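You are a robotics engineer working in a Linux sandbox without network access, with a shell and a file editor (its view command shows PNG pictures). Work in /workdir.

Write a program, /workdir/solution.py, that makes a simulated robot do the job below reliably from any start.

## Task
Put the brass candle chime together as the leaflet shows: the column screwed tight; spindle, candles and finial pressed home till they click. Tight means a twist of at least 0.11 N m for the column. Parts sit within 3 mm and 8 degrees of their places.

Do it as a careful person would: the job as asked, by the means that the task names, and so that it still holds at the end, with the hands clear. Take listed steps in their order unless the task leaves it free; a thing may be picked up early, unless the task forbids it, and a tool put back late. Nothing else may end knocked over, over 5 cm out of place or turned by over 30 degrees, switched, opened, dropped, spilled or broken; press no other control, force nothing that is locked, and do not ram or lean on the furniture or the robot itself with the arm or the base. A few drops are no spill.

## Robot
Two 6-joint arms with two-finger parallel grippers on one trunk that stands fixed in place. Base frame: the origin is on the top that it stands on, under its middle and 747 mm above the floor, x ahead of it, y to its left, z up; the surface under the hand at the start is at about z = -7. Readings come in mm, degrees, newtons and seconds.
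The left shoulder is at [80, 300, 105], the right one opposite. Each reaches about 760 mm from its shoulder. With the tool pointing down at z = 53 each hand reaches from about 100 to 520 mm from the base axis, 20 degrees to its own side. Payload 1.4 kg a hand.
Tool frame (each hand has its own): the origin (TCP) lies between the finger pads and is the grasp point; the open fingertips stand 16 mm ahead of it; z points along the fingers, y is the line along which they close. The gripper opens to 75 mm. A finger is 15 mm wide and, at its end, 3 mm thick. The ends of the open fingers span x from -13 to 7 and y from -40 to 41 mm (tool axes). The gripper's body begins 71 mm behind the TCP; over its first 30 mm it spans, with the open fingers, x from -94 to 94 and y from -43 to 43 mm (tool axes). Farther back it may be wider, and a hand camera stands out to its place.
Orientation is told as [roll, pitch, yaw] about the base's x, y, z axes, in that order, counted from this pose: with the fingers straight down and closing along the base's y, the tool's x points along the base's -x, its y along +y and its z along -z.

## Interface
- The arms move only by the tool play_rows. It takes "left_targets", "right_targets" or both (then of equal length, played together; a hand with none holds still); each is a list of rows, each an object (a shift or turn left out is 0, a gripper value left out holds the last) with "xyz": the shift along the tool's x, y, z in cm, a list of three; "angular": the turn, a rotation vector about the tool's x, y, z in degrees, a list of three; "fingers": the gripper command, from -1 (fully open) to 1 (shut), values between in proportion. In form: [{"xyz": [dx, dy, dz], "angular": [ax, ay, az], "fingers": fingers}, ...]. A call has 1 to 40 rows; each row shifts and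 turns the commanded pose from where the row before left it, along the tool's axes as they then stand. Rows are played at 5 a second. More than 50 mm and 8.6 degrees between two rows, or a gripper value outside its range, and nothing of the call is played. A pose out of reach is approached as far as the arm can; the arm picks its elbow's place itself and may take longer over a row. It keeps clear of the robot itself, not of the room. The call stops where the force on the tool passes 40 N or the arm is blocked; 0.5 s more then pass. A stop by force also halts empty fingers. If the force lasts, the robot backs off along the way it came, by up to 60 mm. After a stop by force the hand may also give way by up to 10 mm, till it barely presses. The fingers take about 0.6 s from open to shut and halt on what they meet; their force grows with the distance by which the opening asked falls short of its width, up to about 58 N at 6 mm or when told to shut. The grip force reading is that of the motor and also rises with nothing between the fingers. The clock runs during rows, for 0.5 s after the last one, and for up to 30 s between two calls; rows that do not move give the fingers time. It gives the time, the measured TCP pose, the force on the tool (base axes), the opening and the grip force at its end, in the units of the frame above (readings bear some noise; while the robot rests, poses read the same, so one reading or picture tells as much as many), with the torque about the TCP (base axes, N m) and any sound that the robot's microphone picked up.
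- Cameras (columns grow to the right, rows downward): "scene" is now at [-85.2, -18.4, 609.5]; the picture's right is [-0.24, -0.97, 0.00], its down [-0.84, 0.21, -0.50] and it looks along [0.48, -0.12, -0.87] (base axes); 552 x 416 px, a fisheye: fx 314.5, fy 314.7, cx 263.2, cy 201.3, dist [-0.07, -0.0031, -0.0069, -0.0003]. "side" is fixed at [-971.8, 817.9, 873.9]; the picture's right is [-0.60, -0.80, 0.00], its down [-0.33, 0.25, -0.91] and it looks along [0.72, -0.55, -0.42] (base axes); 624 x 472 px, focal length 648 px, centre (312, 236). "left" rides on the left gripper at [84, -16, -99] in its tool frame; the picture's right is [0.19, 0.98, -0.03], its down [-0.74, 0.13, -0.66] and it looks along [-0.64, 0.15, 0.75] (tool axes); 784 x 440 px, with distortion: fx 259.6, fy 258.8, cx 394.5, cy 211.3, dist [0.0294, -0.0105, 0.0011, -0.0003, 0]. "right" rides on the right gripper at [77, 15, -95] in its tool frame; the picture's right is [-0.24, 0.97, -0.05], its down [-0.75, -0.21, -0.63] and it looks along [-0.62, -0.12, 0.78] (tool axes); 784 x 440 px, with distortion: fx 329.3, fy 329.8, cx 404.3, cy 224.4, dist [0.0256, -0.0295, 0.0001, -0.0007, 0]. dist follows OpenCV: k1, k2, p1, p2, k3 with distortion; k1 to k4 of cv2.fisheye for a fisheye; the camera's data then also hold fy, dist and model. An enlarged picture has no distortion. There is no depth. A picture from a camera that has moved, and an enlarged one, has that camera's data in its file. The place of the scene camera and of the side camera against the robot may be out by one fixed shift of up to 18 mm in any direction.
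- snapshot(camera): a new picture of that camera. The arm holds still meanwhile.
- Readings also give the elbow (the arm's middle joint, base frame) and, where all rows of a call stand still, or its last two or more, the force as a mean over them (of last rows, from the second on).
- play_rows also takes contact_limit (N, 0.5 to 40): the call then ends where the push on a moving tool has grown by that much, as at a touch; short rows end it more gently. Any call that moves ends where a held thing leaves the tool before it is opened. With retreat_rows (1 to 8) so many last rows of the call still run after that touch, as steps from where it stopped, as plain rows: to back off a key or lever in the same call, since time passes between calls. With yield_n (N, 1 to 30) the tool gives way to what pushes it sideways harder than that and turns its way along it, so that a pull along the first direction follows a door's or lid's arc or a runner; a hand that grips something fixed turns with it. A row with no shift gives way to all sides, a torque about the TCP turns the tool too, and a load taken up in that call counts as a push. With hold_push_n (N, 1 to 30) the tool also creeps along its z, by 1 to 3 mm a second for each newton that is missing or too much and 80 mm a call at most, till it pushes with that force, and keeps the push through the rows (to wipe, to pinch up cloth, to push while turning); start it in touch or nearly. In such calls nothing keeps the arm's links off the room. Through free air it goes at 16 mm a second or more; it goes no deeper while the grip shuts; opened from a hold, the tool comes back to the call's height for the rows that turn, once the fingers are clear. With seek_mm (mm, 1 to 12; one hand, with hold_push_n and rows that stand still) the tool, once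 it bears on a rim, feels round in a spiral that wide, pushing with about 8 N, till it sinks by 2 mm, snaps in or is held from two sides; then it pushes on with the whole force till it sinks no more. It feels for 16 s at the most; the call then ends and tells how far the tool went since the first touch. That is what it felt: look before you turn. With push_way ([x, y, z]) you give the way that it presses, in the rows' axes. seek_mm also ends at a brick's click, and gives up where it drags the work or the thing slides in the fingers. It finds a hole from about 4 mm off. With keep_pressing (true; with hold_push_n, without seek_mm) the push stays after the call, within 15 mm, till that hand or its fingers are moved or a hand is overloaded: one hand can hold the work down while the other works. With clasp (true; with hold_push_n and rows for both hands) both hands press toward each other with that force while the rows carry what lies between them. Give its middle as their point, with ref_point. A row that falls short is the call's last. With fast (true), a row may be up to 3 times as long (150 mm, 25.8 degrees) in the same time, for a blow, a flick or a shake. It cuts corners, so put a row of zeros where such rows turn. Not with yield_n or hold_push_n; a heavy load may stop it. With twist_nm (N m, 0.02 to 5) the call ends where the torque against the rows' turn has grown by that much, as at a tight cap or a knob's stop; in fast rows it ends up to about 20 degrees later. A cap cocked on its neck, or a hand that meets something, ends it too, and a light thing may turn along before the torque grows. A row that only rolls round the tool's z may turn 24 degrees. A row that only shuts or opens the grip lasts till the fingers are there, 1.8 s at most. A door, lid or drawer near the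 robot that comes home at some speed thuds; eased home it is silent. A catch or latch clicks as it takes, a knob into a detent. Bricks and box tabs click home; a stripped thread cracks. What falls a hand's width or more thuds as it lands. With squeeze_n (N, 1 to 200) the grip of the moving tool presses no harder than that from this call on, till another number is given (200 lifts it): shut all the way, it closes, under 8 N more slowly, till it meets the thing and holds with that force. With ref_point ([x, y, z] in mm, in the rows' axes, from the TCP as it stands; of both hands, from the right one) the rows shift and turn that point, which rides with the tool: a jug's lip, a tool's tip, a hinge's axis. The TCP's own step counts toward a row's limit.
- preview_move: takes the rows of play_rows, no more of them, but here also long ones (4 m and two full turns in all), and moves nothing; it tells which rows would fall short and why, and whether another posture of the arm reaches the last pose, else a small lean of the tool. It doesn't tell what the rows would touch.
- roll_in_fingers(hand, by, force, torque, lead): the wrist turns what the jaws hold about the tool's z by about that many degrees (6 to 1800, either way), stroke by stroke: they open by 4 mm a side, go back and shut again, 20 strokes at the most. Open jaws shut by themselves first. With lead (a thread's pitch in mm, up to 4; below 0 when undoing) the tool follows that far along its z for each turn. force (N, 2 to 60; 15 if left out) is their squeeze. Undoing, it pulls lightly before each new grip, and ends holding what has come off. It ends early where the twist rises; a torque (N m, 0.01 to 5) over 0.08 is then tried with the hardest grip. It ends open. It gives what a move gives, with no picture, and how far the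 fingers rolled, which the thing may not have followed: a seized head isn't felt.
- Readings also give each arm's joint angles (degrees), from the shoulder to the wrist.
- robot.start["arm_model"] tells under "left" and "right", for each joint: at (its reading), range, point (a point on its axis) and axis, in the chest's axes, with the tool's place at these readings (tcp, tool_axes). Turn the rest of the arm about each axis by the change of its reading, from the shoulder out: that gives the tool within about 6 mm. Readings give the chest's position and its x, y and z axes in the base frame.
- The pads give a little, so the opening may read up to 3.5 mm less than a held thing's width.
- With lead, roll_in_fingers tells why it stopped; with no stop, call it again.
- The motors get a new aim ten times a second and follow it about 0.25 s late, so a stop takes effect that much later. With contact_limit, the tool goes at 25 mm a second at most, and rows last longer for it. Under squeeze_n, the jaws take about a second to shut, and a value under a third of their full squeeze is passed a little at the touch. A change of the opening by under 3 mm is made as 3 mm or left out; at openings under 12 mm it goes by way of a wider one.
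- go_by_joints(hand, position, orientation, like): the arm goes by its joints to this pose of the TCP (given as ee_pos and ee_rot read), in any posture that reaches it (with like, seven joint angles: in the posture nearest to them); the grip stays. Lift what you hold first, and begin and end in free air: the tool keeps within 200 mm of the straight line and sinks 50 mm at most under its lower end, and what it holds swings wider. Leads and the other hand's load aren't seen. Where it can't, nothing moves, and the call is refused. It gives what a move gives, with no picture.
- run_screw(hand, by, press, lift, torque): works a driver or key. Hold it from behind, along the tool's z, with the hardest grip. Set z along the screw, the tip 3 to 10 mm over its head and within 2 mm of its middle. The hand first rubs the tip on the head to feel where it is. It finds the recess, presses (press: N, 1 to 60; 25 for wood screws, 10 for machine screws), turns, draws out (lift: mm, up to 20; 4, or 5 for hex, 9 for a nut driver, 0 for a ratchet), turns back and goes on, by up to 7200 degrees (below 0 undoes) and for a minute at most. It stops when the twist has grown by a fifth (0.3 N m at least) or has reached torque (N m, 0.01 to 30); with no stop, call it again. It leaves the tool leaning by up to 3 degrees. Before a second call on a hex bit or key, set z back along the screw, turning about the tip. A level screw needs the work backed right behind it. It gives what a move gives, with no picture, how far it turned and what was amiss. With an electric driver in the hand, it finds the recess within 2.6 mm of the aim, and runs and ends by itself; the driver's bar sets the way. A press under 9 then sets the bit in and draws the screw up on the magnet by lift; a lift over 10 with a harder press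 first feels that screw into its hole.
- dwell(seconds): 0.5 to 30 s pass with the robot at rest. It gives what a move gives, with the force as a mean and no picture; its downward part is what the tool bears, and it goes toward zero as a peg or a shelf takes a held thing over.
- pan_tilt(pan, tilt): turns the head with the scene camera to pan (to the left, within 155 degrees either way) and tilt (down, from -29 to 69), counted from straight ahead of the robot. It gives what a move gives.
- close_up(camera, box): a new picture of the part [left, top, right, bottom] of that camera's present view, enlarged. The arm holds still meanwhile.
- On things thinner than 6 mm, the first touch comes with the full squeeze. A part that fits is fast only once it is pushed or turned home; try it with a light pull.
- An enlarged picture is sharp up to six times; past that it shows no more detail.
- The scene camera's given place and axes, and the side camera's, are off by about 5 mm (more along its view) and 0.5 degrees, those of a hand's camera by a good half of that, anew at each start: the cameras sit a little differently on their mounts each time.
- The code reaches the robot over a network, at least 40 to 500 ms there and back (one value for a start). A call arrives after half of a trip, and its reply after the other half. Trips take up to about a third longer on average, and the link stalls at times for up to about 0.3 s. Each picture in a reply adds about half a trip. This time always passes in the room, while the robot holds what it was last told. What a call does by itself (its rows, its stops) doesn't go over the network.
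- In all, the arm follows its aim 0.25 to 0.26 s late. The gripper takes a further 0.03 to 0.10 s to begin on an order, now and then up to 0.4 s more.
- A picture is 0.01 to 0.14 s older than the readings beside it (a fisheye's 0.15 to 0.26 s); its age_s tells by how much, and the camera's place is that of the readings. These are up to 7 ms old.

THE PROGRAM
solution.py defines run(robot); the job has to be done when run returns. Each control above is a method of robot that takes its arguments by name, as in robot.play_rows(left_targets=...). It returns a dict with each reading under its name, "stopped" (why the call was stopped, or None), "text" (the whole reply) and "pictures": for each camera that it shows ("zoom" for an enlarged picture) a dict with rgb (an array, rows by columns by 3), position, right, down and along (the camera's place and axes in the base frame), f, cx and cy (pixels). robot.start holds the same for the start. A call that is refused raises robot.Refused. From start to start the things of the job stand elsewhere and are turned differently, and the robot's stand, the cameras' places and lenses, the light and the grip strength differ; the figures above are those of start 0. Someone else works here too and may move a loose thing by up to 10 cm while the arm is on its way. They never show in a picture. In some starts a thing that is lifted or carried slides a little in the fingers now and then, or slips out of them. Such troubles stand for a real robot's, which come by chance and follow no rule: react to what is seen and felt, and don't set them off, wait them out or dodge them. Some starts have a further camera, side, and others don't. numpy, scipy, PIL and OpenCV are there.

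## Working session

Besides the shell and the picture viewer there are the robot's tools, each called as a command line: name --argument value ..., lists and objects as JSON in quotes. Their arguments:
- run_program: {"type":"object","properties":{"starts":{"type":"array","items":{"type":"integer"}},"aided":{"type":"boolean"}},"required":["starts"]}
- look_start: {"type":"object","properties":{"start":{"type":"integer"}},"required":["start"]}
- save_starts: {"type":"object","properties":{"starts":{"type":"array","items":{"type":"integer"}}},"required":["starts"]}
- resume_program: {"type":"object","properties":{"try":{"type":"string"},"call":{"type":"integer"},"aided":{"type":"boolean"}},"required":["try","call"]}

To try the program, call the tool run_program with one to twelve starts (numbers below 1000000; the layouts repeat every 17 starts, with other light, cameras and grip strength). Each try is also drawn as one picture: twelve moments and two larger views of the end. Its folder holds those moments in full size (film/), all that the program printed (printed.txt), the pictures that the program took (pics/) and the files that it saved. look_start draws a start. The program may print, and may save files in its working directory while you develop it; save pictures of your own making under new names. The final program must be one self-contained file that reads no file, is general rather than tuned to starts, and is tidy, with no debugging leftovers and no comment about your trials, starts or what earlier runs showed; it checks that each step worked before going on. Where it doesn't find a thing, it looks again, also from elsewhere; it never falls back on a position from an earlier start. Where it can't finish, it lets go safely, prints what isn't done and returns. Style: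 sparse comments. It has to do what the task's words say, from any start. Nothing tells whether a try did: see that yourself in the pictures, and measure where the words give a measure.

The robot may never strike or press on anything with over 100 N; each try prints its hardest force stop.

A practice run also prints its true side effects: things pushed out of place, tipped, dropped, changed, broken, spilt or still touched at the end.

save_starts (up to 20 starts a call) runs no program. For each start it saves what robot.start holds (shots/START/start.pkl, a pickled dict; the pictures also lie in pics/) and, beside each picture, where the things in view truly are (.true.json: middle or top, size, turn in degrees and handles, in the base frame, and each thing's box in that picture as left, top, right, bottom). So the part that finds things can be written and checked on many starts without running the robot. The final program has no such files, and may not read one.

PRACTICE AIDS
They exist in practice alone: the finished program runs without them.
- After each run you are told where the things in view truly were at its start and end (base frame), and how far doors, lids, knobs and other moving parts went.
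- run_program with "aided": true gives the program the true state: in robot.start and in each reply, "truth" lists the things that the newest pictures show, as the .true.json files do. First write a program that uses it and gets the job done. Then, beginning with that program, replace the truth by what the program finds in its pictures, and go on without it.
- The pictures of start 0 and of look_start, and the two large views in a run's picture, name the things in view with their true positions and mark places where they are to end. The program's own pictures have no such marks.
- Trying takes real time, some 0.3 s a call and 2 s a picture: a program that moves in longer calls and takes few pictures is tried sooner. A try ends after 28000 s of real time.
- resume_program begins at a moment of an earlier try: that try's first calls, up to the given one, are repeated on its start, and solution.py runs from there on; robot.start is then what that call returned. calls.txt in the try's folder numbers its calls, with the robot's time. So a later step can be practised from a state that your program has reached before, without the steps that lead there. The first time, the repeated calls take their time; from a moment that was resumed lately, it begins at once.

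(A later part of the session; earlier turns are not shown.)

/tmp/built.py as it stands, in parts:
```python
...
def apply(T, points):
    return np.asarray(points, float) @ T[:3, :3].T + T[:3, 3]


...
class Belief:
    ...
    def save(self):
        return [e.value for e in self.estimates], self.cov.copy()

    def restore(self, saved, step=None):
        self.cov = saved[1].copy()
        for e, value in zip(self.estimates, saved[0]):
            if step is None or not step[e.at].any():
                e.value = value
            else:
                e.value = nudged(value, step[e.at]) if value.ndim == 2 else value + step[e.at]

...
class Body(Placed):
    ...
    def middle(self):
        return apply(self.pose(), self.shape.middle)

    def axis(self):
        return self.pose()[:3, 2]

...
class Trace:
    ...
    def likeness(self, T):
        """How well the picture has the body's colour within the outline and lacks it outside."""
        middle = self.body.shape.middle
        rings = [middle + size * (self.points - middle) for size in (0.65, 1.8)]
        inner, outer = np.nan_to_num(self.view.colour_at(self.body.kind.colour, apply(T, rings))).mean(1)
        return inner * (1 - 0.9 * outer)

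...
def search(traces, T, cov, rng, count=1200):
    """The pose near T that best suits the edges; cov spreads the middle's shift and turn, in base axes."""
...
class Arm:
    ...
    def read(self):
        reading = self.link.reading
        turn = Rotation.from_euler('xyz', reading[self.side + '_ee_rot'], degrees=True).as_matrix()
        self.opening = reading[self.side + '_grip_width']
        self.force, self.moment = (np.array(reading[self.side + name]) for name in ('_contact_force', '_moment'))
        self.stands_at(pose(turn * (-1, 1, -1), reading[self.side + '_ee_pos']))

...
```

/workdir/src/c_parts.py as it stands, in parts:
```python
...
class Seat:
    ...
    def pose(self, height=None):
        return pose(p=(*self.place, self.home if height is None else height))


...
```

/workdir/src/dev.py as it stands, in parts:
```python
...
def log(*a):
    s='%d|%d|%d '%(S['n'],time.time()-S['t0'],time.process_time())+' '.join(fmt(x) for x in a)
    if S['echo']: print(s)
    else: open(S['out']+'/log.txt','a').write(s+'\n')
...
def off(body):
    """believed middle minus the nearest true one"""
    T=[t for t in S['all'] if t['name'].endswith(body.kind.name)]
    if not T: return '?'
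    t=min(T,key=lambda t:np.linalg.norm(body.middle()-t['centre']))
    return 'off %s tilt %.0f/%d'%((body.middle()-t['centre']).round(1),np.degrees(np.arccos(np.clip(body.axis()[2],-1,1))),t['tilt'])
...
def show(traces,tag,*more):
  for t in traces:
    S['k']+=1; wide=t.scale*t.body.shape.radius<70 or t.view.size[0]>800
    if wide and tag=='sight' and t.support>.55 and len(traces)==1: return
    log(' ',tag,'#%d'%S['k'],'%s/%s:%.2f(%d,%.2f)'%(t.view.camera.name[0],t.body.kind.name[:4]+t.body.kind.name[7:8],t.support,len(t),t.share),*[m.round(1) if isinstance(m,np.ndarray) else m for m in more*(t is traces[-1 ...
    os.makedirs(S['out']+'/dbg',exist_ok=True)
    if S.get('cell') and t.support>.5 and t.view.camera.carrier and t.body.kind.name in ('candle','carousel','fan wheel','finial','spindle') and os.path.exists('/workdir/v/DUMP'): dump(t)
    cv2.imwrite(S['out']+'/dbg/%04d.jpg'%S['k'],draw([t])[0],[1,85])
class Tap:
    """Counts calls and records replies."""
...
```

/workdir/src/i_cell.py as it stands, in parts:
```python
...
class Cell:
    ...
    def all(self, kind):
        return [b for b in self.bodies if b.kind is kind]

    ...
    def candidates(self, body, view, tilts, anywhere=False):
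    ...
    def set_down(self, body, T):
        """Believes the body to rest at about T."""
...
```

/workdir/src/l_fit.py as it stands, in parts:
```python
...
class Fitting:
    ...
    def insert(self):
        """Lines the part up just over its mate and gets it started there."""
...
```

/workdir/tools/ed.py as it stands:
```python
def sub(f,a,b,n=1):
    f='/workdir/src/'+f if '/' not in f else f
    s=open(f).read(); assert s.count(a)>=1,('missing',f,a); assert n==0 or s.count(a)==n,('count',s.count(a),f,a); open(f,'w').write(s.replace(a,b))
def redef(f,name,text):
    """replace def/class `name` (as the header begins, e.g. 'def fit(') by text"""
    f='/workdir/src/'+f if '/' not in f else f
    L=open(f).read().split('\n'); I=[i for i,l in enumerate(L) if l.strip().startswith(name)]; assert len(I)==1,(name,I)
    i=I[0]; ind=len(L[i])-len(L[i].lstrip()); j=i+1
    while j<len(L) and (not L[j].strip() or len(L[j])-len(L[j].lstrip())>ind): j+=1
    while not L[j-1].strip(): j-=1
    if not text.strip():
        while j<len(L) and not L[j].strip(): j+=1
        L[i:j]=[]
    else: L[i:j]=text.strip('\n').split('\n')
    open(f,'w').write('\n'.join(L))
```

```bash
cd /workdir && python3 - <<'E'
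import sys; sys.path.insert(0,'tools')
from ed import *
redef('i_cell.py','def identify(','''
    def identify(self, body, view, anywhere=False):
        """Finds the body afresh in a close view, however it lies there."""
        saved, body.found = self.belief.save(), False
        best = 0.56, saved
        for score, T in self.candidates(body, view, body.kind.rests, anywhere)[:3]:
            trace = self.trace(view, body, T)
            twins = [b for b in self.all(body.kind) if b.known and norm(b.middle() - apply(T, b.shape.middle)) < 9]
            if trace and not twins:
                self.set_down(body, T)
                fit(self.belief, [trace], {body: T})
                merit = min((score + trace.support) / 2, trace.support + 0.04)
                if merit > best[0] + 0.01 or best[1] is saved:  # DEV
                    dev.show([trace], 'identify', score, trace.likeness(body.pose()), dev.off(body))  # DEV
                if merit > best[0] and trace.likeness(body.pose()) > 0.1 and trace.share > 0.45:
                    best = merit, self.belief.save()
                self.belief.restore(saved)
        self.belief.restore(best[1])
        body.found = best[1] is not saved
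        return body.found
''')
E
cat > solution.py <<'E'
import sys; sys.path.insert(0,'/workdir/src')
import m_main,dev
class Done(BaseException): pass
def run(robot):
    ck=dev.checkpoint
    def stop(c,tag):
        ck(c,tag)
        for b in c.bodies: dev.log('WORLD',b.kind.name,b.known,dev.off(b),b.axis())
        raise Done
    dev.checkpoint=stop
    try: m_main.run(dev.Tap(robot))
    except Done: pass
E
```

```text
(no output)
```

run_program --starts '[0,1,2,3,5,6,7,9,10,11,12,14]' --aided true

```text
start 0: the program ran to its end; ended at 164 s after 61 calls; force stops 0; side effects: none; picture: runs/035_start0/film.png
truly, at the start (base frame, mm): chime base middle [267.0, -133.0, 43.0], turned 76.0 degrees; boat carousel middle [148.0, -434.0, 33.0], turned -176.0 degrees; fan wheel middle [325.0, -442.0, 13.0], turned -73.0 degrees; bell middle [357.0, 238.0, 8.0], turned 14.0 degrees; bell middle [339.0, 19.0, 16.0], turned -107.0 degrees; column middle [105.0, -534.0, 5.0], turned -136.0 degrees; spindle middle [359.0, -294.0, 58.0], turned -84.0 degrees; finial middle [276.0, -251.0, 9.0], turned 92.0 degrees; chime candle middle [192.0, 123.0, 43.0], turned 101.0 degrees; chime candle middle [249.0, 136.0, 43.0], turned -118.0 degrees; chime candle middle [177.0, 47.0, 43.0], turned 120.0 degrees; chime candle middle [243.0, 28.0, 43.0], turned -95.0 degrees; brass parts board middle [293.0, -381.0, 5.0], turned -84.0 degrees; leaflet middle [529.0, -116.0, 125.0], turned -84.0 degrees; candle board middle [248.0, 91.0, 5.0], turned -91.0 degrees; yellow napkin middle [251.0, 529.0, 8.0], its own corners [[134.0, 572.0, -3.0], [172.0, 485.0, -7.0], [310.0, 434.0, -4.0], [282.0, 587.0, -3.0]], 33% lying open
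truly, at the end (base frame, mm): chime base middle [267.0, -133.0, 43.0], turned 76.0 degrees; boat carousel middle [148.0, -434.0, 33.0], turned -176.0 degrees; fan wheel middle [325.0, -442.0, 13.0], turned -73.0 degrees; bell middle [357.0, 238.0, 8.0], turned 14.0 degrees; bell middle [339.0, 19.0, 16.0], turned -107.0 degrees; column middle [105.0, -534.0, 5.0], turned -136.0 degrees; spindle middle [359.0, -294.0, 58.0], turned -84.0 degrees; finial middle [276.0, -251.0, 9.0], turned 92.0 degrees; chime candle middle [192.0, 123.0, 43.0], turned 101.0 degrees; chime candle middle [249.0, 136.0, 43.0], turned -118.0 degrees; chime candle middle [177.0, 47.0, 43.0], turned 120.0 degrees; chime candle middle [243.0, 28.0, 43.0], turned -95.0 degrees; brass parts board middle [293.0, -381.0, 5.0], turned -84.0 degrees; yellow napkin middle [251.0, 529.0, 8.0], its own corners [[134.0, 572.0, -3.0], [172.0, 485.0, -7.0], [310.0, 434.0, -4.0], [282.0, 587.0, -3.0]], 33% lying open; orange t-shirt middle [184.0, -787.0, 28.0], its own corners (two of the hem, then the upper outer ends) [[139.0, -794.0, -4.0], [180.0, -800.0, -6.0], [232.0, -858.0, -6.0], [161.0, -686.0, -6.0]], the middle of its top edge [237.0, -771.0, -1.0], 20% lying open

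start 1: the program ran to its end; ended at 131 s after 57 calls; force stops 0; side effects: none; picture: runs/035_start1/film.png
truly, at the start (base frame, mm): chime base middle [361.0, -18.0, 46.0], turned -86.0 degrees; boat carousel middle [267.0, -390.0, 41.0], turned -135.0 degrees; fan wheel middle [432.0, -341.0, 16.0], turned 146.0 degrees; bell middle [426.0, 124.0, 11.0], turned -119.0 degrees; bell middle [201.0, 75.0, 11.0], turned -108.0 degrees; column middle [398.0, -125.0, 8.0], turned 120.0 degrees; spindle middle [445.0, -197.0, 61.0], turned -78.0 degrees; finial middle [216.0, -188.0, 5.0], turned -85.0 degrees; chime candle middle [195.0, 251.0, 46.0], turned 95.0 degrees; chime candle middle [288.0, 236.0, 46.0], turned 76.0 degrees; chime candle middle [212.0, 151.0, 46.0], turned 57.0 degrees; chime candle middle [282.0, 146.0, 46.0], turned 57.0 degrees; brass parts board middle [388.0, -291.0, 8.0], turned -78.0 degrees; candle board middle [285.0, 191.0, 8.0], turned -94.0 degrees; leaflet middle [593.0, 34.0, 128.0], turned -78.0 degrees; yellow napkin middle [187.0, 595.0, 11.0], its own corners [[64.0, 616.0, 0.0], [117.0, 538.0, -4.0], [261.0, 511.0, -2.0], [207.0, 658.0, 0.0]], 33% lying open
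truly, at the end (base frame, mm): chime base middle [361.0, -18.0, 46.0], turned -86.0 degrees; boat carousel middle [267.0, -390.0, 41.0], turned -135.0 degrees; fan wheel middle [432.0, -341.0, 16.0], turned 146.0 degrees; bell middle [426.0, 124.0, 11.0], turned -119.0 degrees; bell middle [201.0, 75.0, 11.0], turned -108.0 degrees; column middle [398.0, -125.0, 8.0], turned 120.0 degrees; spindle middle [445.0, -197.0, 61.0], turned -78.0 degrees; finial middle [216.0, -188.0, 5.0], turned -85.0 degrees; chime candle middle [195.0, 251.0, 46.0], turned 95.0 degrees; chime candle middle [288.0, 236.0, 46.0], turned 76.0 degrees; chime candle middle [212.0, 151.0, 46.0], turned 57.0 degrees; chime candle middle [282.0, 146.0, 46.0], turned 57.0 degrees; yellow napkin middle [187.0, 595.0, 11.0], its own corners [[64.0, 616.0, 0.0], [117.0, 538.0, -4.0], [261.0, 511.0, -2.0], [207.0, 658.0, 0.0]], 33% lying open; orange t-shirt middle [353.0, -713.0, 31.0], its own corners (two of the hem, then the upper outer ends) [[310.0, -727.0, -2.0], [351.0, -726.0, -3.0], [413.0, -774.0, -3.0], [312.0, -617.0, -3.0]], the middle of its top edge [402.0, -688.0, 2.0], 20% lying open

start 2: the program ran to its end; ended at 179 s after 64 calls; force stops 0; side effects: none; picture: runs/035_start2/film.png
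truly, at the start (base frame, mm): chime base middle [313.0, -23.0, 42.0], turned 82.0 degrees; boat carousel middle [232.0, -382.0, 40.0], turned 168.0 degrees; fan wheel middle [341.0, -381.0, 12.0], turned -70.0 degrees; bell middle [132.0, 189.0, 7.0], turned -130.0 degrees; bell middle [410.0, 352.0, 7.0], turned -18.0 degrees; column middle [385.0, -132.0, 4.0], turned 1.0 degrees; spindle middle [386.0, -241.0, 57.0], turned -95.0 degrees; finial middle [354.0, -220.0, 9.0], turned -170.0 degrees; chime candle middle [228.0, 205.0, 42.0], turned 101.0 degrees; chime candle middle [297.0, 237.0, 42.0], turned -116.0 degrees; chime candle middle [238.0, 139.0, 42.0], turned 1.0 degrees; chime candle middle [308.0, 148.0, 42.0], turned 31.0 degrees; brass parts board middle [304.0, -314.0, 4.0], turned -95.0 degrees; candle board middle [302.0, 193.0, 4.0], turned -83.0 degrees; leaflet middle [557.0, -7.0, 125.0], turned -89.0 degrees; yellow napkin middle [274.0, 610.0, 8.0], its own corners [[158.0, 653.0, -4.0], [195.0, 567.0, -8.0], [333.0, 515.0, -5.0], [305.0, 669.0, -4.0]], 33% lying open
truly, at the end (base frame, mm): chime base middle [266.0, -3.0, 42.0], turned 82.0 degrees; boat carousel middle [232.0, -382.0, 40.0], turned 168.0 degrees; fan wheel middle [341.0, -381.0, 12.0], turned -70.0 degrees; bell middle [132.0, 189.0, 7.0], turned -130.0 degrees; bell middle [410.0, 352.0, 7.0], turned -18.0 degrees; column middle [385.0, -132.0, 4.0], turned 1.0 degrees; spindle middle [386.0, -241.0, 57.0], turned -95.0 degrees; finial middle [354.0, -220.0, 9.0], turned -170.0 degrees; chime candle middle [228.0, 205.0, 42.0], turned 101.0 degrees; chime candle middle [297.0, 237.0, 42.0], turned -116.0 degrees; chime candle middle [238.0, 139.0, 42.0],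 turned 1.0 degrees; chime candle middle [308.0, 148.0, 42.0], turned 31.0 degrees; orange t-shirt middle [206.0, -706.0, 27.0], its own corners (two of the hem, then the upper outer ends) [[161.0, -713.0, -5.0], [202.0, -718.0, -7.0], [254.0, -776.0, -7.0], [183.0, -604.0, -7.0]], the middle of its top edge [259.0, -690.0, -1.0], 20% lying open; yellow napkin middle [274.0, 610.0, 8.0], its own corners [[158.0, 653.0, -4.0], [195.0, 567.0, -8.0], [333.0, 515.0, -5.0], [305.0, 669.0, -4.0]], 33% lying open; brass parts board middle [304.0, -314.0, 4.0], turned -95.0 degrees

start 3: the program ran to its end; ended at 135 s after 59 calls; force stops 0; side effects: none; picture: runs/035_start3/film.png
truly, at the start (base frame, mm): chime base middle [372.0, -75.0, 43.0], turned 165.0 degrees; fan wheel middle [297.0, -419.0, 13.0], turned 76.0 degrees; bell middle [258.0, 237.0, 16.0], turned 44.0 degrees; bell middle [234.0, 51.0, 8.0], turned -56.0 degrees; column middle [152.0, -236.0, 6.0], turned -133.0 degrees; spindle middle [368.0, -294.0, 58.0], turned -113.0 degrees; finial middle [155.0, -130.0, 2.0], turned -166.0 degrees; chime candle middle [292.0, 231.0, 43.0], turned 150.0 degrees; chime candle middle [362.0, 234.0, 43.0], turned 157.0 degrees; chime candle middle [297.0, 141.0, 43.0], turned -48.0 degrees; chime candle middle [367.0, 144.0, 43.0], turned -58.0 degrees; candle board middle [364.0, 189.0, 5.0], turned -87.0 degrees; brass parts board middle [268.0, -338.0, 5.0], turned -113.0 degrees; leaflet middle [589.0, -124.0, 125.0], turned -98.0 degrees; yellow napkin middle [437.0, 573.0, 8.0], its own corners [[331.0, 638.0, -3.0], [351.0, 546.0, -7.0], [476.0, 468.0, -5.0], [479.0, 624.0, -3.0]], 33% lying open
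truly, at the end (base frame, mm): chime base middle [372.0, -75.0, 43.0], turned 165.0 degrees; boat carousel middle [156.0, -402.0, 41.0], turned 162.0 degrees; fan wheel middle [297.0, -419.0, 13.0], turned 76.0 degrees; bell middle [258.0, 237.0, 16.0], turned 44.0 degrees; bell middle [234.0, 51.0, 8.0], turned -56.0 degrees; column middle [152.0, -236.0, 6.0], turned -133.0 degrees; spindle middle [368.0, -294.0, 58.0], turned -113.0 degrees; finial middle [155.0, -130.0, 2.0], turned -166.0 degrees; chime candle middle [292.0, 231.0, 43.0], turned 150.0 degrees; chime candle middle [362.0, 234.0, 43.0], turned 157.0 degrees; chime candle middle [297.0, 141.0, 43.0], turned -48.0 degrees; chime candle middle [367.0, 144.0, 43.0], turned -58.0 degrees; brass parts board middle [268.0, -338.0, 5.0], turned -113.0 degrees; orange t-shirt middle [110.0, -704.0, 28.0], its own corners (two of the hem, then the upper outer ends) [[64.0, -701.0, -5.0], [103.0, -715.0, -6.0], [143.0, -782.0, -6.0], [107.0, -600.0, -6.0]], the middle of its top edge [165.0, -699.0, -1.0], 20% lying open; yellow napkin middle [437.0, 573.0, 8.0], its own corners [[331.0, 638.0, -3.0], [351.0, 546.0, -7.0], [476.0, 468.0, -5.0], [479.0, 624.0, -3.0]], 33% lying open

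start 5: the program ran to its end; ended at 134 s after 58 calls; force stops 0; side effects: none; picture: runs/035_start5/film.png
truly, at the start (base frame, mm): chime base middle [348.0, -27.0, 48.0], turned 144.0 degrees; boat carousel middle [159.0, -386.0, 41.0], turned 29.0 degrees; fan wheel middle [343.0, -382.0, 18.0], turned 66.0 degrees; bell middle [204.0, 231.0, 13.0], turned -142.0 degrees; bell middle [527.0, 304.0, 13.0], turned -2.0 degrees; column middle [229.0, -158.0, 11.0], turned 95.0 degrees; spindle middle [366.0, -241.0, 63.0], turned -94.0 degrees; finial middle [134.0, -257.0, 8.0], turned 168.0 degrees; chime candle middle [297.0, 233.0, 49.0], turned -37.0 degrees; chime candle middle [377.0, 207.0, 49.0], turned 27.0 degrees; chime candle middle [296.0, 103.0, 49.0], turned 49.0 degrees; chime candle middle [367.0, 117.0, 49.0], turned 29.0 degrees; brass parts board middle [286.0, -316.0, 10.0], turned -94.0 degrees; candle board middle [372.0, 162.0, 10.0], turned -96.0 degrees; leaflet middle [581.0, -70.0, 131.0], turned -99.0 degrees; yellow napkin middle [389.0, 595.0, 14.0], its own corners [[280.0, 653.0, 2.0], [305.0, 563.0, -1.0], [434.0, 493.0, 1.0], [428.0, 649.0, 3.0]], 33% lying open
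truly, at the end (base frame, mm): chime base middle [348.0, -27.0, 48.0], turned 144.0 degrees; boat carousel middle [159.0, -386.0, 41.0], turned 29.0 degrees; fan wheel middle [343.0, -382.0, 18.0], turned 66.0 degrees; bell middle [204.0, 231.0, 13.0], turned -142.0 degrees; bell middle [527.0, 304.0, 13.0], turned -2.0 degrees; column middle [229.0, -158.0, 11.0], turned 95.0 degrees; spindle middle [366.0, -241.0, 63.0], turned -94.0 degrees; finial middle [134.0, -257.0, 8.0], turned 168.0 degrees; chime candle middle [297.0, 233.0, 49.0], turned -37.0 degrees; chime candle middle [377.0, 207.0, 49.0], turned 27.0 degrees; chime candle middle [296.0, 103.0, 49.0], turned 49.0 degrees; chime candle middle [367.0, 117.0, 49.0], turned 29.0 degrees; orange t-shirt middle [142.0, -699.0, 33.0], its own corners (two of the hem, then the upper outer ends) [[96.0, -700.0, 1.0], [136.0, -711.0, -1.0], [180.0, -776.0, -1.0], [133.0, -596.0, -1.0]], the middle of its top edge [197.0, -691.0, 5.0], 20% lying open; yellow napkin middle [389.0, 595.0, 14.0], its own corners [[280.0, 653.0, 2.0], [305.0, 563.0, -1.0], [434.0, 493.0, 1.0], [428.0, 649.0, 3.0]], 33% lying open; brass parts board middle [286.0, -316.0, 10.0], turned -94.0 degrees

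start 6: the program ran to its end; ended at 153 s after 60 calls; force stops 0; side effects: none; picture: runs/035_start6/film.png
truly, at the start (base frame, mm): chime base middle [343.0, 39.0, 41.0], turned -85.0 degrees; boat carousel middle [168.0, -93.0, 31.0], turned 157.0 degrees; fan wheel middle [420.0, -307.0, 11.0], turned 98.0 degrees; bell middle [214.0, 386.0, 6.0], turned -151.0 degrees; bell middle [381.0, 146.0, 12.0], turned 27.0 degrees; column middle [455.0, -86.0, 3.0], turned -140.0 degrees; spindle middle [423.0, -184.0, 56.0], turned -77.0 degrees; finial middle [289.0, -294.0, 8.0], turned 101.0 degrees; chime candle middle [248.0, 278.0, 42.0], turned -94.0 degrees; chime candle middle [311.0, 263.0, 42.0], turned 35.0 degrees; chime candle middle [256.0, 188.0, 42.0], turned 143.0 degrees; chime candle middle [311.0, 183.0, 42.0], turned -148.0 degrees; brass parts board middle [368.0, -279.0, 3.0], turned -77.0 degrees; candle board middle [322.0, 240.0, 3.0], turned -85.0 degrees; leaflet middle [564.0, 81.0, 124.0], turned -84.0 degrees; yellow napkin middle [281.0, 656.0, 7.0], its own corners [[163.0, 693.0, -5.0], [204.0, 608.0, -8.0], [344.0, 563.0, -6.0], [309.0, 715.0, -5.0]], 33% lying open
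truly, at the end (base frame, mm): chime base middle [343.0, 39.0, 41.0], turned -85.0 degrees; boat carousel middle [168.0, -93.0, 31.0], turned 157.0 degrees; fan wheel middle [420.0, -307.0, 11.0], turned 98.0 degrees; bell middle [214.0, 386.0, 6.0], turned -151.0 degrees; bell middle [381.0, 146.0, 12.0], turned 27.0 degrees; column middle [455.0, -86.0, 3.0], turned -140.0 degrees; spindle middle [423.0, -184.0, 56.0], turned -77.0 degrees; finial middle [289.0, -294.0, 8.0], turned 101.0 degrees; chime candle middle [248.0, 278.0, 42.0], turned -94.0 degrees; chime candle middle [311.0, 263.0, 42.0], turned 35.0 degrees; chime candle middle [256.0, 188.0, 42.0], turned 143.0 degrees; chime candle middle [311.0, 183.0, 42.0], turned -148.0 degrees; orange t-shirt middle [275.0, -662.0, 26.0], its own corners (two of the hem, then the upper outer ends) [[230.0, -671.0, -6.0], [271.0, -675.0, -8.0], [327.0, -730.0, -8.0], [247.0, -562.0, -8.0]], the middle of its top edge [327.0, -644.0, -2.0], 20% lying open; yellow napkin middle [281.0, 656.0, 7.0], its own corners [[163.0, 693.0, -5.0], [204.0, 608.0, -8.0], [344.0, 563.0, -6.0], [309.0, 715.0, -5.0]], 33% lying open

start 7: the program ran to its end; ended at 145 s after 67 calls; force stops 0; side effects: none; picture: runs/035_start7/film.png
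truly, at the start (base frame, mm): chime base middle [226.0, -95.0, 48.0], turned 70.0 degrees; boat carousel middle [178.0, -472.0, 46.0], turned 70.0 degrees; fan wheel middle [312.0, -436.0, 18.0], turned -25.0 degrees; bell middle [119.0, 82.0, 13.0], turned -171.0 degrees; bell middle [364.0, -185.0, 13.0], turned -152.0 degrees; column middle [356.0, -278.0, 16.0], turned 4.0 degrees; spindle middle [318.0, -302.0, 63.0], turned -90.0 degrees; finial middle [83.0, -452.0, 7.0], turned -167.0 degrees; chime candle middle [227.0, 134.0, 48.0], turned 153.0 degrees; chime candle middle [285.0, 162.0, 48.0], turned 168.0 degrees; chime candle middle [201.0, 61.0, 48.0], turned 63.0 degrees; chime candle middle [282.0, 71.0, 48.0], turned -16.0 degrees; leaflet middle [521.0, -144.0, 130.0], turned -93.0 degrees; brass parts board middle [242.0, -381.0, 10.0], turned -90.0 degrees; candle board middle [275.0, 100.0, 10.0], turned -95.0 degrees; yellow napkin middle [294.0, 532.0, 13.0], its own corners [[182.0, 586.0, 2.0], [211.0, 496.0, -2.0], [342.0, 431.0, 1.0], [330.0, 586.0, 2.0]], 33% lying open
truly, at the end (base frame, mm): chime base middle [226.0, -95.0, 48.0], turned 70.0 degrees; boat carousel middle [178.0, -472.0, 46.0], turned 70.0 degrees; fan wheel middle [312.0, -436.0, 18.0], turned -25.0 degrees; bell middle [119.0, 82.0, 13.0], turned -171.0 degrees; bell middle [364.0, -185.0, 13.0], turned -152.0 degrees; column middle [356.0, -278.0, 16.0], turned 4.0 degrees; spindle middle [318.0, -302.0, 63.0], turned -90.0 degrees; finial middle [83.0, -452.0, 7.0], turned -167.0 degrees; chime candle middle [227.0, 134.0, 48.0], turned 153.0 degrees; chime candle middle [285.0, 162.0, 48.0], turned 168.0 degrees; chime candle middle [201.0, 61.0, 48.0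], turned 63.0 degrees; chime candle middle [282.0, 71.0, 48.0], turned -16.0 degrees; brass parts board middle [242.0, -381.0, 10.0], turned -90.0 degrees; yellow napkin middle [294.0, 532.0, 13.0], its own corners [[182.0, 586.0, 2.0], [211.0, 496.0, -2.0], [342.0, 431.0, 1.0], [330.0, 586.0, 2.0]], 33% lying open; orange t-shirt middle [92.0, -771.0, 33.0], its own corners (two of the hem, then the upper outer ends) [[46.0, -773.0, 1.0], [86.0, -782.0, -1.0], [132.0, -846.0, -1.0], [79.0, -667.0, -1.0]], the middle of its top edge [146.0, -760.0, 4.0], 20% lying open

start 9: the program ran to its end; ended at 161 s after 72 calls; force stops 0; side effects: none; picture: runs/035_start9/film.png
truly, at the start (base frame, mm): chime base middle [410.0, -234.0, 42.0], turned -94.0 degrees; boat carousel middle [125.0, -440.0, 32.0], turned -139.0 degrees; fan wheel middle [431.0, -496.0, 12.0], turned -109.0 degrees; bell middle [386.0, -78.0, 7.0], turned 46.0 degrees; bell middle [292.0, 196.0, 7.0], turned 82.0 degrees; column middle [214.0, -379.0, 7.0], turned 95.0 degrees; spindle middle [443.0, -381.0, 57.0], turned -79.0 degrees; finial middle [391.0, -368.0, 9.0], turned 172.0 degrees; chime candle middle [249.0, 44.0, 42.0], turned -25.0 degrees; chime candle middle [320.0, 45.0, 42.0], turned -129.0 degrees; chime candle middle [295.0, -56.0, 42.0], turned 65.0 degrees; chime candle middle [346.0, -17.0, 42.0], turned -133.0 degrees; brass parts board middle [384.0, -474.0, 4.0], turned -79.0 degrees; yellow napkin middle [243.0, 422.0, 7.0], its own corners [[121.0, 447.0, -4.0], [171.0, 367.0, -8.0], [315.0, 336.0, -5.0], [265.0, 484.0, -4.0]], 33% lying open; leaflet middle [610.0, -184.0, 124.0], turned -80.0 degrees; candle board middle [330.0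, 25.0, 4.0], turned -70.0 degrees
truly, at the end (base frame, mm): chime base middle [410.0, -234.0, 42.0], turned -94.0 degrees; boat carousel middle [125.0, -440.0, 32.0], turned -139.0 degrees; fan wheel middle [431.0, -496.0, 12.0], turned -109.0 degrees; bell middle [386.0, -78.0, 7.0], turned 46.0 degrees; bell middle [292.0, 196.0, 7.0], turned 82.0 degrees; column middle [214.0, -379.0, 7.0], turned 95.0 degrees; spindle middle [443.0, -381.0, 57.0], turned -79.0 degrees; finial middle [391.0, -368.0, 9.0], turned 172.0 degrees; chime candle middle [249.0, 44.0, 42.0], turned -25.0 degrees; chime candle middle [320.0, 45.0, 42.0], turned -129.0 degrees; chime candle middle [295.0, -56.0, 42.0], turned 65.0 degrees; chime candle middle [346.0, -17.0, 42.0], turned -133.0 degrees; yellow napkin middle [243.0, 422.0, 7.0], its own corners [[121.0, 447.0, -4.0], [171.0, 367.0, -8.0], [315.0, 336.0, -5.0], [265.0, 484.0, -4.0]], 33% lying open; candle board middle [330.0, 25.0, 4.0], turned -70.0 degrees; brass parts board middle [384.0, -474.0, 4.0], turned -79.0 degrees; orange t-shirt middle [366.0, -890.0, 27.0], its own corners (two of the hem, then the upper outer ends) [[322.0, -904.0, -5.0], [364.0, -903.0, -7.0], [424.0, -953.0, -7.0], [329.0, -793.0, -7.0]], the middle of its top edge [416.0, -867.0, -2.0], 20% lying open

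start 10: the program ran to its end; ended at 184 s after 65 calls; force stops 0; side effects: none; picture: runs/035_start10/film.png
truly, at the start (base frame, mm): chime base middle [257.0, -62.0, 42.0], turned -82.0 degrees; boat carousel middle [152.0, -398.0, 37.0], turned -48.0 degrees; fan wheel middle [332.0, -346.0, 12.0], turned -23.0 degrees; bell middle [196.0, 136.0, 15.0], turned -90.0 degrees; bell middle [182.0, 67.0, 11.0], turned 126.0 degrees; column middle [331.0, -517.0, 4.0], turned -157.0 degrees; spindle middle [358.0, -234.0, 57.0], turned -91.0 degrees; finial middle [217.0, -197.0, 9.0], turned 135.0 degrees; chime candle middle [220.0, 211.0, 42.0], turned 119.0 degrees; chime candle middle [325.0, 198.0, 42.0], turned 11.0 degrees; chime candle middle [232.0, 95.0, 42.0], turned -173.0 degrees; chime candle middle [303.0, 111.0, 42.0], turned 24.0 degrees; brass parts board middle [281.0, -312.0, 4.0], turned -91.0 degrees; candle board middle [305.0, 156.0, 4.0], turned -92.0 degrees; leaflet middle [542.0, -125.0, 124.0], turned -92.0 degrees; yellow napkin middle [301.0, 582.0, 7.0], its own corners [[188.0, 634.0, -4.0], [219.0, 545.0, -8.0], [352.0, 483.0, -6.0], [336.0, 638.0, -4.0]], 33% lying open
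truly, at the end (base frame, mm): chime base middle [257.0, -62.0, 42.0], turned -82.0 degrees; boat carousel middle [152.0, -398.0, 37.0], turned -48.0 degrees; fan wheel middle [332.0, -346.0, 12.0], turned -23.0 degrees; bell middle [196.0, 136.0, 15.0], turned -90.0 degrees; bell middle [182.0, 67.0, 11.0], turned 126.0 degrees; column middle [331.0, -517.0, 4.0], turned -157.0 degrees; spindle middle [358.0, -234.0, 57.0], turned -91.0 degrees; finial middle [217.0, -197.0, 9.0], turned 135.0 degrees; chime candle middle [220.0, 211.0, 42.0], turned 119.0 degrees; chime candle middle [325.0, 198.0, 42.0], turned 11.0 degrees; chime candle middle [232.0, 95.0, 42.0], turned -173.0 degrees; chime candle middle [303.0, 111.0, 42.0], turned 24.0 degrees; orange t-shirt middle [132.0, -725.0, 27.0], its own corners (two of the hem, then the upper outer ends) [[86.0, -728.0, -5.0], [126.0, -737.0, -7.0], [174.0, -799.0, -7.0], [116.0, -622.0, -7.0]], the middle of its top edge [186.0, -713.0, -2.0], 20% lying open; yellow napkin middle [301.0, 582.0, 7.0], its own corners [[188.0, 634.0, -4.0], [219.0, 545.0, -8.0], [352.0, 483.0, -6.0], [336.0, 638.0, -4.0]], 33% lying open; brass parts board middle [281.0, -312.0, 4.0], turned -91.0 degrees

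start 11: the program ran to its end; ended at 146 s after 62 calls; force stops 0; side effects: none; picture: runs/035_start11/film.png
truly, at the start (base frame, mm): chime base middle [346.0, 13.0, 42.0], turned 179.0 degrees; boat carousel middle [189.0, -253.0, 40.0], turned 114.0 degrees; fan wheel middle [317.0, -285.0, 12.0], turned -12.0 degrees; bell middle [402.0, 436.0, 7.0], turned 92.0 degrees; bell middle [191.0, 7.0, 7.0], turned 145.0 degrees; column middle [114.0, -94.0, 5.0], turned -36.0 degrees; spindle middle [361.0, -173.0, 57.0], turned -103.0 degrees; finial middle [241.0, -61.0, 2.0], turned 163.0 degrees; chime candle middle [314.0, 320.0, 43.0], turned -58.0 degrees; chime candle middle [392.0, 288.0, 43.0], turned 102.0 degrees; chime candle middle [326.0, 220.0, 43.0], turned -125.0 degrees; chime candle middle [394.0, 228.0, 43.0], turned -17.0 degrees; candle board middle [402.0, 253.0, 4.0], turned -99.0 degrees; brass parts board middle [270.0, -235.0, 4.0], turned -103.0 degrees; leaflet middle [556.0, -85.0, 125.0], turned -105.0 degrees; yellow napkin middle [493.0, 649.0, 8.0], its own corners [[393.0, 723.0, -3.0], [405.0, 630.0, -7.0], [522.0, 541.0, -5.0], [539.0, 697.0, -3.0]], 33% lying open
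truly, at the end (base frame, mm): chime base middle [346.0, 13.0, 42.0], turned 179.0 degrees; boat carousel middle [189.0, -253.0, 40.0], turned 114.0 degrees; fan wheel middle [317.0, -285.0, 12.0], turned -12.0 degrees; bell middle [402.0, 436.0, 7.0], turned 92.0 degrees; bell middle [191.0, 7.0, 7.0], turned 145.0 degrees; column middle [114.0, -94.0, 5.0], turned -36.0 degrees; spindle middle [361.0, -173.0, 57.0], turned -103.0 degrees; finial middle [241.0, -61.0, 2.0], turned 163.0 degrees; chime candle middle [314.0, 320.0, 43.0], turned -58.0 degrees; chime candle middle [392.0, 288.0, 43.0], turned 102.0 degrees; chime candle middle [326.0, 220.0, 43.0], turned -125.0 degrees; chime candle middle [394.0, 228.0, 43.0], turned -17.0 degrees; orange t-shirt middle [57.0, -594.0, 28.0], its own corners (two of the hem, then the upper outer ends) [[11.0, -588.0, -5.0], [49.0, -605.0, -6.0], [83.0, -675.0, -7.0], [63.0, -490.0, -7.0]], the middle of its top edge [112.0, -594.0, -1.0], 20% lying open; yellow napkin middle [493.0, 649.0, 8.0], its own corners [[393.0, 723.0, -3.0], [405.0, 630.0, -7.0], [522.0, 541.0, -5.0], [539.0, 697.0, -3.0]], 33% lying open

start 12: the program ran to its end; ended at 157 s after 72 calls; force stops 0; side effects: none; picture: runs/035_start12/film.png
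truly, at the start (base frame, mm): chime base middle [397.0, -108.0, 44.0], turned -95.0 degrees; boat carousel middle [125.0, -452.0, 20.0], turned -79.0 degrees; fan wheel middle [393.0, -435.0, 14.0], turned -136.0 degrees; bell middle [385.0, 307.0, 9.0], turned -25.0 degrees; bell middle [470.0, 37.0, 9.0], turned -35.0 degrees; column middle [213.0, -170.0, 6.0], turned 22.0 degrees; spindle middle [421.0, -292.0, 59.0], turned -93.0 degrees; finial middle [175.0, -267.0, 3.0], turned -94.0 degrees; chime candle middle [282.0, 211.0, 44.0], turned 43.0 degrees; chime candle middle [342.0, 211.0, 44.0], turned 19.0 degrees; chime candle middle [244.0, 142.0, 44.0], turned -115.0 degrees; chime candle middle [298.0, 105.0, 44.0], turned -31.0 degrees; brass parts board middle [342.0, -368.0, 6.0], turned -93.0 degrees; candle board middle [334.0, 146.0, 6.0], turned -108.0 degrees; yellow napkin middle [344.0, 546.0, 9.0], its own corners [[229.0, 593.0, -2.0], [264.0, 505.0, -6.0], [400.0, 449.0, -3.0], [377.0, 603.0, -2.0]], 33% lying open; leaflet middle [616.0, -100.0, 126.0], turned -92.0 degrees
truly, at the end (base frame, mm): chime base middle [397.0, -108.0, 44.0], turned -95.0 degrees; boat carousel middle [125.0, -452.0, 20.0], turned -79.0 degrees; fan wheel middle [393.0, -435.0, 14.0], turned -136.0 degrees; bell middle [385.0, 307.0, 9.0], turned -25.0 degrees; bell middle [470.0, 37.0, 9.0], turned -35.0 degrees; column middle [213.0, -170.0, 6.0], turned 22.0 degrees; spindle middle [421.0, -292.0, 59.0], turned -93.0 degrees; finial middle [175.0, -267.0, 3.0], turned -94.0 degrees; chime candle middle [282.0, 211.0, 44.0], turned 43.0 degrees; chime candle middle [342.0, 211.0, 44.0], turned 19.0 degrees; chime candle middle [244.0, 142.0, 44.0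], turned -115.0 degrees; chime candle middle [298.0, 105.0, 44.0], turned -31.0 degrees; yellow napkin middle [344.0, 546.0, 9.0], its own corners [[229.0, 593.0, -2.0], [264.0, 505.0, -6.0], [400.0, 449.0, -3.0], [377.0, 603.0, -2.0]], 33% lying open; candle board middle [334.0, 146.0, 6.0], turned -108.0 degrees; brass parts board middle [342.0, -368.0, 6.0], turned -93.0 degrees; leaflet middle [616.0, -100.0, 126.0], turned -92.0 degrees

start 14: the program ran to its end; ended at 149 s after 60 calls; force stops 0; side effects: none; picture: runs/035_start14/film.png
truly, at the start (base frame, mm): chime base middle [317.0, -4.0, 43.0], turned -95.0 degrees; boat carousel middle [156.0, -96.0, 33.0], turned -51.0 degrees; fan wheel middle [442.0, -259.0, 13.0], turned -2.0 degrees; bell middle [370.0, 339.0, 16.0], turned -166.0 degrees; bell middle [170.0, 232.0, 8.0], turned 101.0 degrees; column middle [390.0, -385.0, 9.0], turned -28.0 degrees; spindle middle [448.0, -144.0, 58.0], turned -81.0 degrees; finial middle [505.0, -98.0, 3.0], turned -5.0 degrees; chime candle middle [237.0, 287.0, 44.0], turned 65.0 degrees; chime candle middle [294.0, 315.0, 44.0], turned 149.0 degrees; chime candle middle [253.0, 199.0, 44.0], turned 166.0 degrees; chime candle middle [332.0, 187.0, 44.0], turned 120.0 degrees; brass parts board middle [387.0, -235.0, 5.0], turned -81.0 degrees; candle board middle [314.0, 256.0, 5.0], turned -79.0 degrees; leaflet middle [609.0, 58.0, 126.0], turned -83.0 degrees; orange t-shirt middle [337.0, -654.0, 29.0], its own corners (two of the hem, then the upper outer ends) [[293.0, -667.0, -4.0], [334.0, -667.0, -5.0], [393.0, -718.0, -6.0], [301.0, -556.0, -6.0]], the middle of its top edge [387.0, -632.0, 0.0], 20% lying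 open
truly, at the end (base frame, mm): chime base middle [367.0, 18.0, 43.0], turned -94.0 degrees; boat carousel middle [156.0, -96.0, 33.0], turned -51.0 degrees; fan wheel middle [442.0, -259.0, 13.0], turned -2.0 degrees; bell middle [370.0, 339.0, 16.0], turned -166.0 degrees; bell middle [170.0, 232.0, 8.0], turned 101.0 degrees; column middle [390.0, -385.0, 9.0], turned -28.0 degrees; spindle middle [448.0, -144.0, 58.0], turned -81.0 degrees; finial middle [505.0, -98.0, 3.0], turned -5.0 degrees; chime candle middle [237.0, 287.0, 44.0], turned 65.0 degrees; chime candle middle [294.0, 315.0, 44.0], turned 149.0 degrees; chime candle middle [253.0, 199.0, 44.0], turned 166.0 degrees; chime candle middle [332.0, 187.0, 44.0], turned 120.0 degrees; yellow napkin middle [242.0, 660.0, 9.0], its own corners [[121.0, 689.0, -2.0], [169.0, 607.0, -6.0], [312.0, 573.0, -4.0], [265.0, 722.0, -2.0]], 33% lying open; orange t-shirt middle [337.0, -654.0, 29.0], its own corners (two of the hem, then the upper outer ends) [[293.0, -667.0, -4.0], [334.0, -667.0, -5.0], [393.0, -718.0, -6.0], [301.0, -556.0, -6.0]], the middle of its top edge [387.0, -632.0, 0.0], 20% lying open
```

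```bash
cd /workdir; cat > tools/world.py <<'E'
import sys,glob,re,numpy as np
for d in sorted(glob.glob('/workdir/runs/'+sys.argv[1]+'*')):
    out=[];L=open(d+'/log.txt').read()
    for l in L.split('\n'):
        m=re.search(r'WORLD (.*) (True|False) (off \[(.*?)\] tilt (\d+)/(\d+))?',l)
        if m:
            if m[2]=='False' or not m[3]: out.append(m[1]+' ?'+m[2]); continue
            o=np.array(m[4].split(),float)
            if m[1]!='leaflet' and (np.linalg.norm(o)>9 or abs(int(m[5])-int(m[6]))>7): out.append('%s %s %s/%s'%(m[1],o,m[5],m[6]))
    print(d.split('/')[-1],'sweeps',L.count('sweep'),'setb',L.count('SETBACK'),'; '.join(out))
E
python3 tools/world.py 035
```

```text
035_start0 sweeps 1 setb 0 
035_start1 sweeps 0 setb 0 
035_start10 sweeps 1 setb 0 spindle [402.8 492.1 -55.9] 89/0
035_start11 sweeps 0 setb 0 spindle [ 197.2 -586.    -7.7] 0/0
035_start12 sweeps 6 setb 0 carousel ?False
035_start14 sweeps 0 setb 0 parts board [-12.6   0.6   4.5] 0/0; candle board [-13.8   1.    4.5] 0/0; fan wheel [-10.8  -0.4   0.6] 1/0; carousel [-11.8  -0.2  -2.9] 0/0; column [-10.7  -1.2  -1. ] 98/97; candle [-12.8   1.9   2.6] 0/0; candle [-12.4   2.1   3. ] 0/0; candle [-14.4   1.5   3.9] 0/0; candle [-13.7   0.9   3. ] 1/0; finial [-1.3 -1.3 -9.7] 81/84; bell [-14.1   1.5   2.5] 1/0; bell [-14.6   0.6   2.6] 1/0; spindle [-9.1 -0.2 -1. ] 0/0
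035_start2 sweeps 0 setb 0 base [11.5 -5.4 -0.9] 0/0; parts board [ 5.5 -9.5  2.8] 0/0; candle board [ 18.  -10.1   2.8] 0/0; fan wheel [  4.3 -11.6  -1.2] 0/0; carousel [ 5.1 -9.8 -2.8] 0/0; column [ 13.2 -12.4  -4.8] 90/89; candle [19.1 -6.6  1.3] 0/0; candle [16.7 -7.7  3.1] 0/0; candle [16.8 -9.4  2.2] 1/0; candle [18.  -9.1  2.9] 1/0; finial [ 11.4 -12.5  -4.6] 84/84; bell [ 19.8 -13.    1.3] 0/0; bell [17.9 -4.7 -1.5] 1/0; spindle [  8.4 -12.1  -1.4] 0/0
035_start3 sweeps 1 setb 0 
035_start5 sweeps 0 setb 0 
035_start6 sweeps 0 setb 0 
035_start7 sweeps 1 setb 0 
035_start9 sweeps 2 setb 0 
```

run_program --starts '[15]' --aided true

```text
start 15: the program ran to its end; ended at 137 s after 58 calls; force stops 0; side effects: none; picture: runs/036_start15/film.png
truly, at the start (base frame, mm): chime base middle [346.0, 51.0, 45.0], turned -97.0 degrees; boat carousel middle [148.0, -188.0, 38.0], turned 118.0 degrees; fan wheel middle [318.0, -265.0, 15.0], turned 45.0 degrees; bell middle [459.0, 304.0, 18.0], turned -71.0 degrees; bell middle [476.0, 145.0, 10.0], turned 173.0 degrees; column middle [111.0, -13.0, 8.0], turned 175.0 degrees; spindle middle [369.0, -150.0, 60.0], turned -105.0 degrees; finial middle [289.0, -42.0, 5.0], turned 169.0 degrees; chime candle middle [298.0, 335.0, 46.0], turned 154.0 degrees; chime candle middle [362.0, 326.0, 46.0], turned 174.0 degrees; chime candle middle [263.0, 252.0, 46.0], turned 102.0 degrees; chime candle middle [327.0, 224.0, 46.0], turned 131.0 degrees; candle board middle [345.0, 266.0, 7.0], turned -113.0 degrees; brass parts board middle [276.0, -209.0, 7.0], turned -105.0 degrees; leaflet middle [599.0, 45.0, 128.0], turned -99.0 degrees; orange t-shirt middle [104.0, -574.0, 30.0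], its own corners (two of the hem, then the upper outer ends) [[58.0, -572.0, -2.0], [97.0, -586.0, -4.0], [137.0, -653.0, -4.0], [102.0, -470.0, -4.0]], the middle of its top edge [159.0, -570.0, 2.0], 20% lying open
truly, at the end (base frame, mm): chime base middle [346.0, 51.0, 45.0], turned -97.0 degrees; boat carousel middle [148.0, -188.0, 38.0], turned 118.0 degrees; fan wheel middle [318.0, -265.0, 15.0], turned 45.0 degrees; bell middle [459.0, 304.0, 18.0], turned -71.0 degrees; bell middle [476.0, 145.0, 10.0], turned 173.0 degrees; column middle [111.0, -13.0, 8.0], turned 175.0 degrees; spindle middle [369.0, -150.0, 60.0], turned -105.0 degrees; finial middle [289.0, -42.0, 5.0], turned 169.0 degrees; chime candle middle [298.0, 335.0, 46.0], turned 154.0 degrees; chime candle middle [362.0, 326.0, 46.0], turned 174.0 degrees; chime candle middle [263.0, 252.0, 46.0], turned 102.0 degrees; chime candle middle [327.0, 224.0, 46.0], turned 131.0 degrees; orange t-shirt middle [104.0, -574.0, 30.0], its own corners (two of the hem, then the upper outer ends) [[58.0, -572.0, -2.0], [97.0, -586.0, -4.0], [137.0, -653.0, -4.0], [102.0, -470.0, -4.0]], the middle of its top edge [159.0, -570.0, 2.0], 20% lying open; yellow napkin middle [439.0, 700.0, 11.0], its own corners [[334.0, 766.0, -1.0], [353.0, 673.0, -4.0], [477.0, 595.0, -2.0], [481.0, 751.0, -1.0]], 33% lying open
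```

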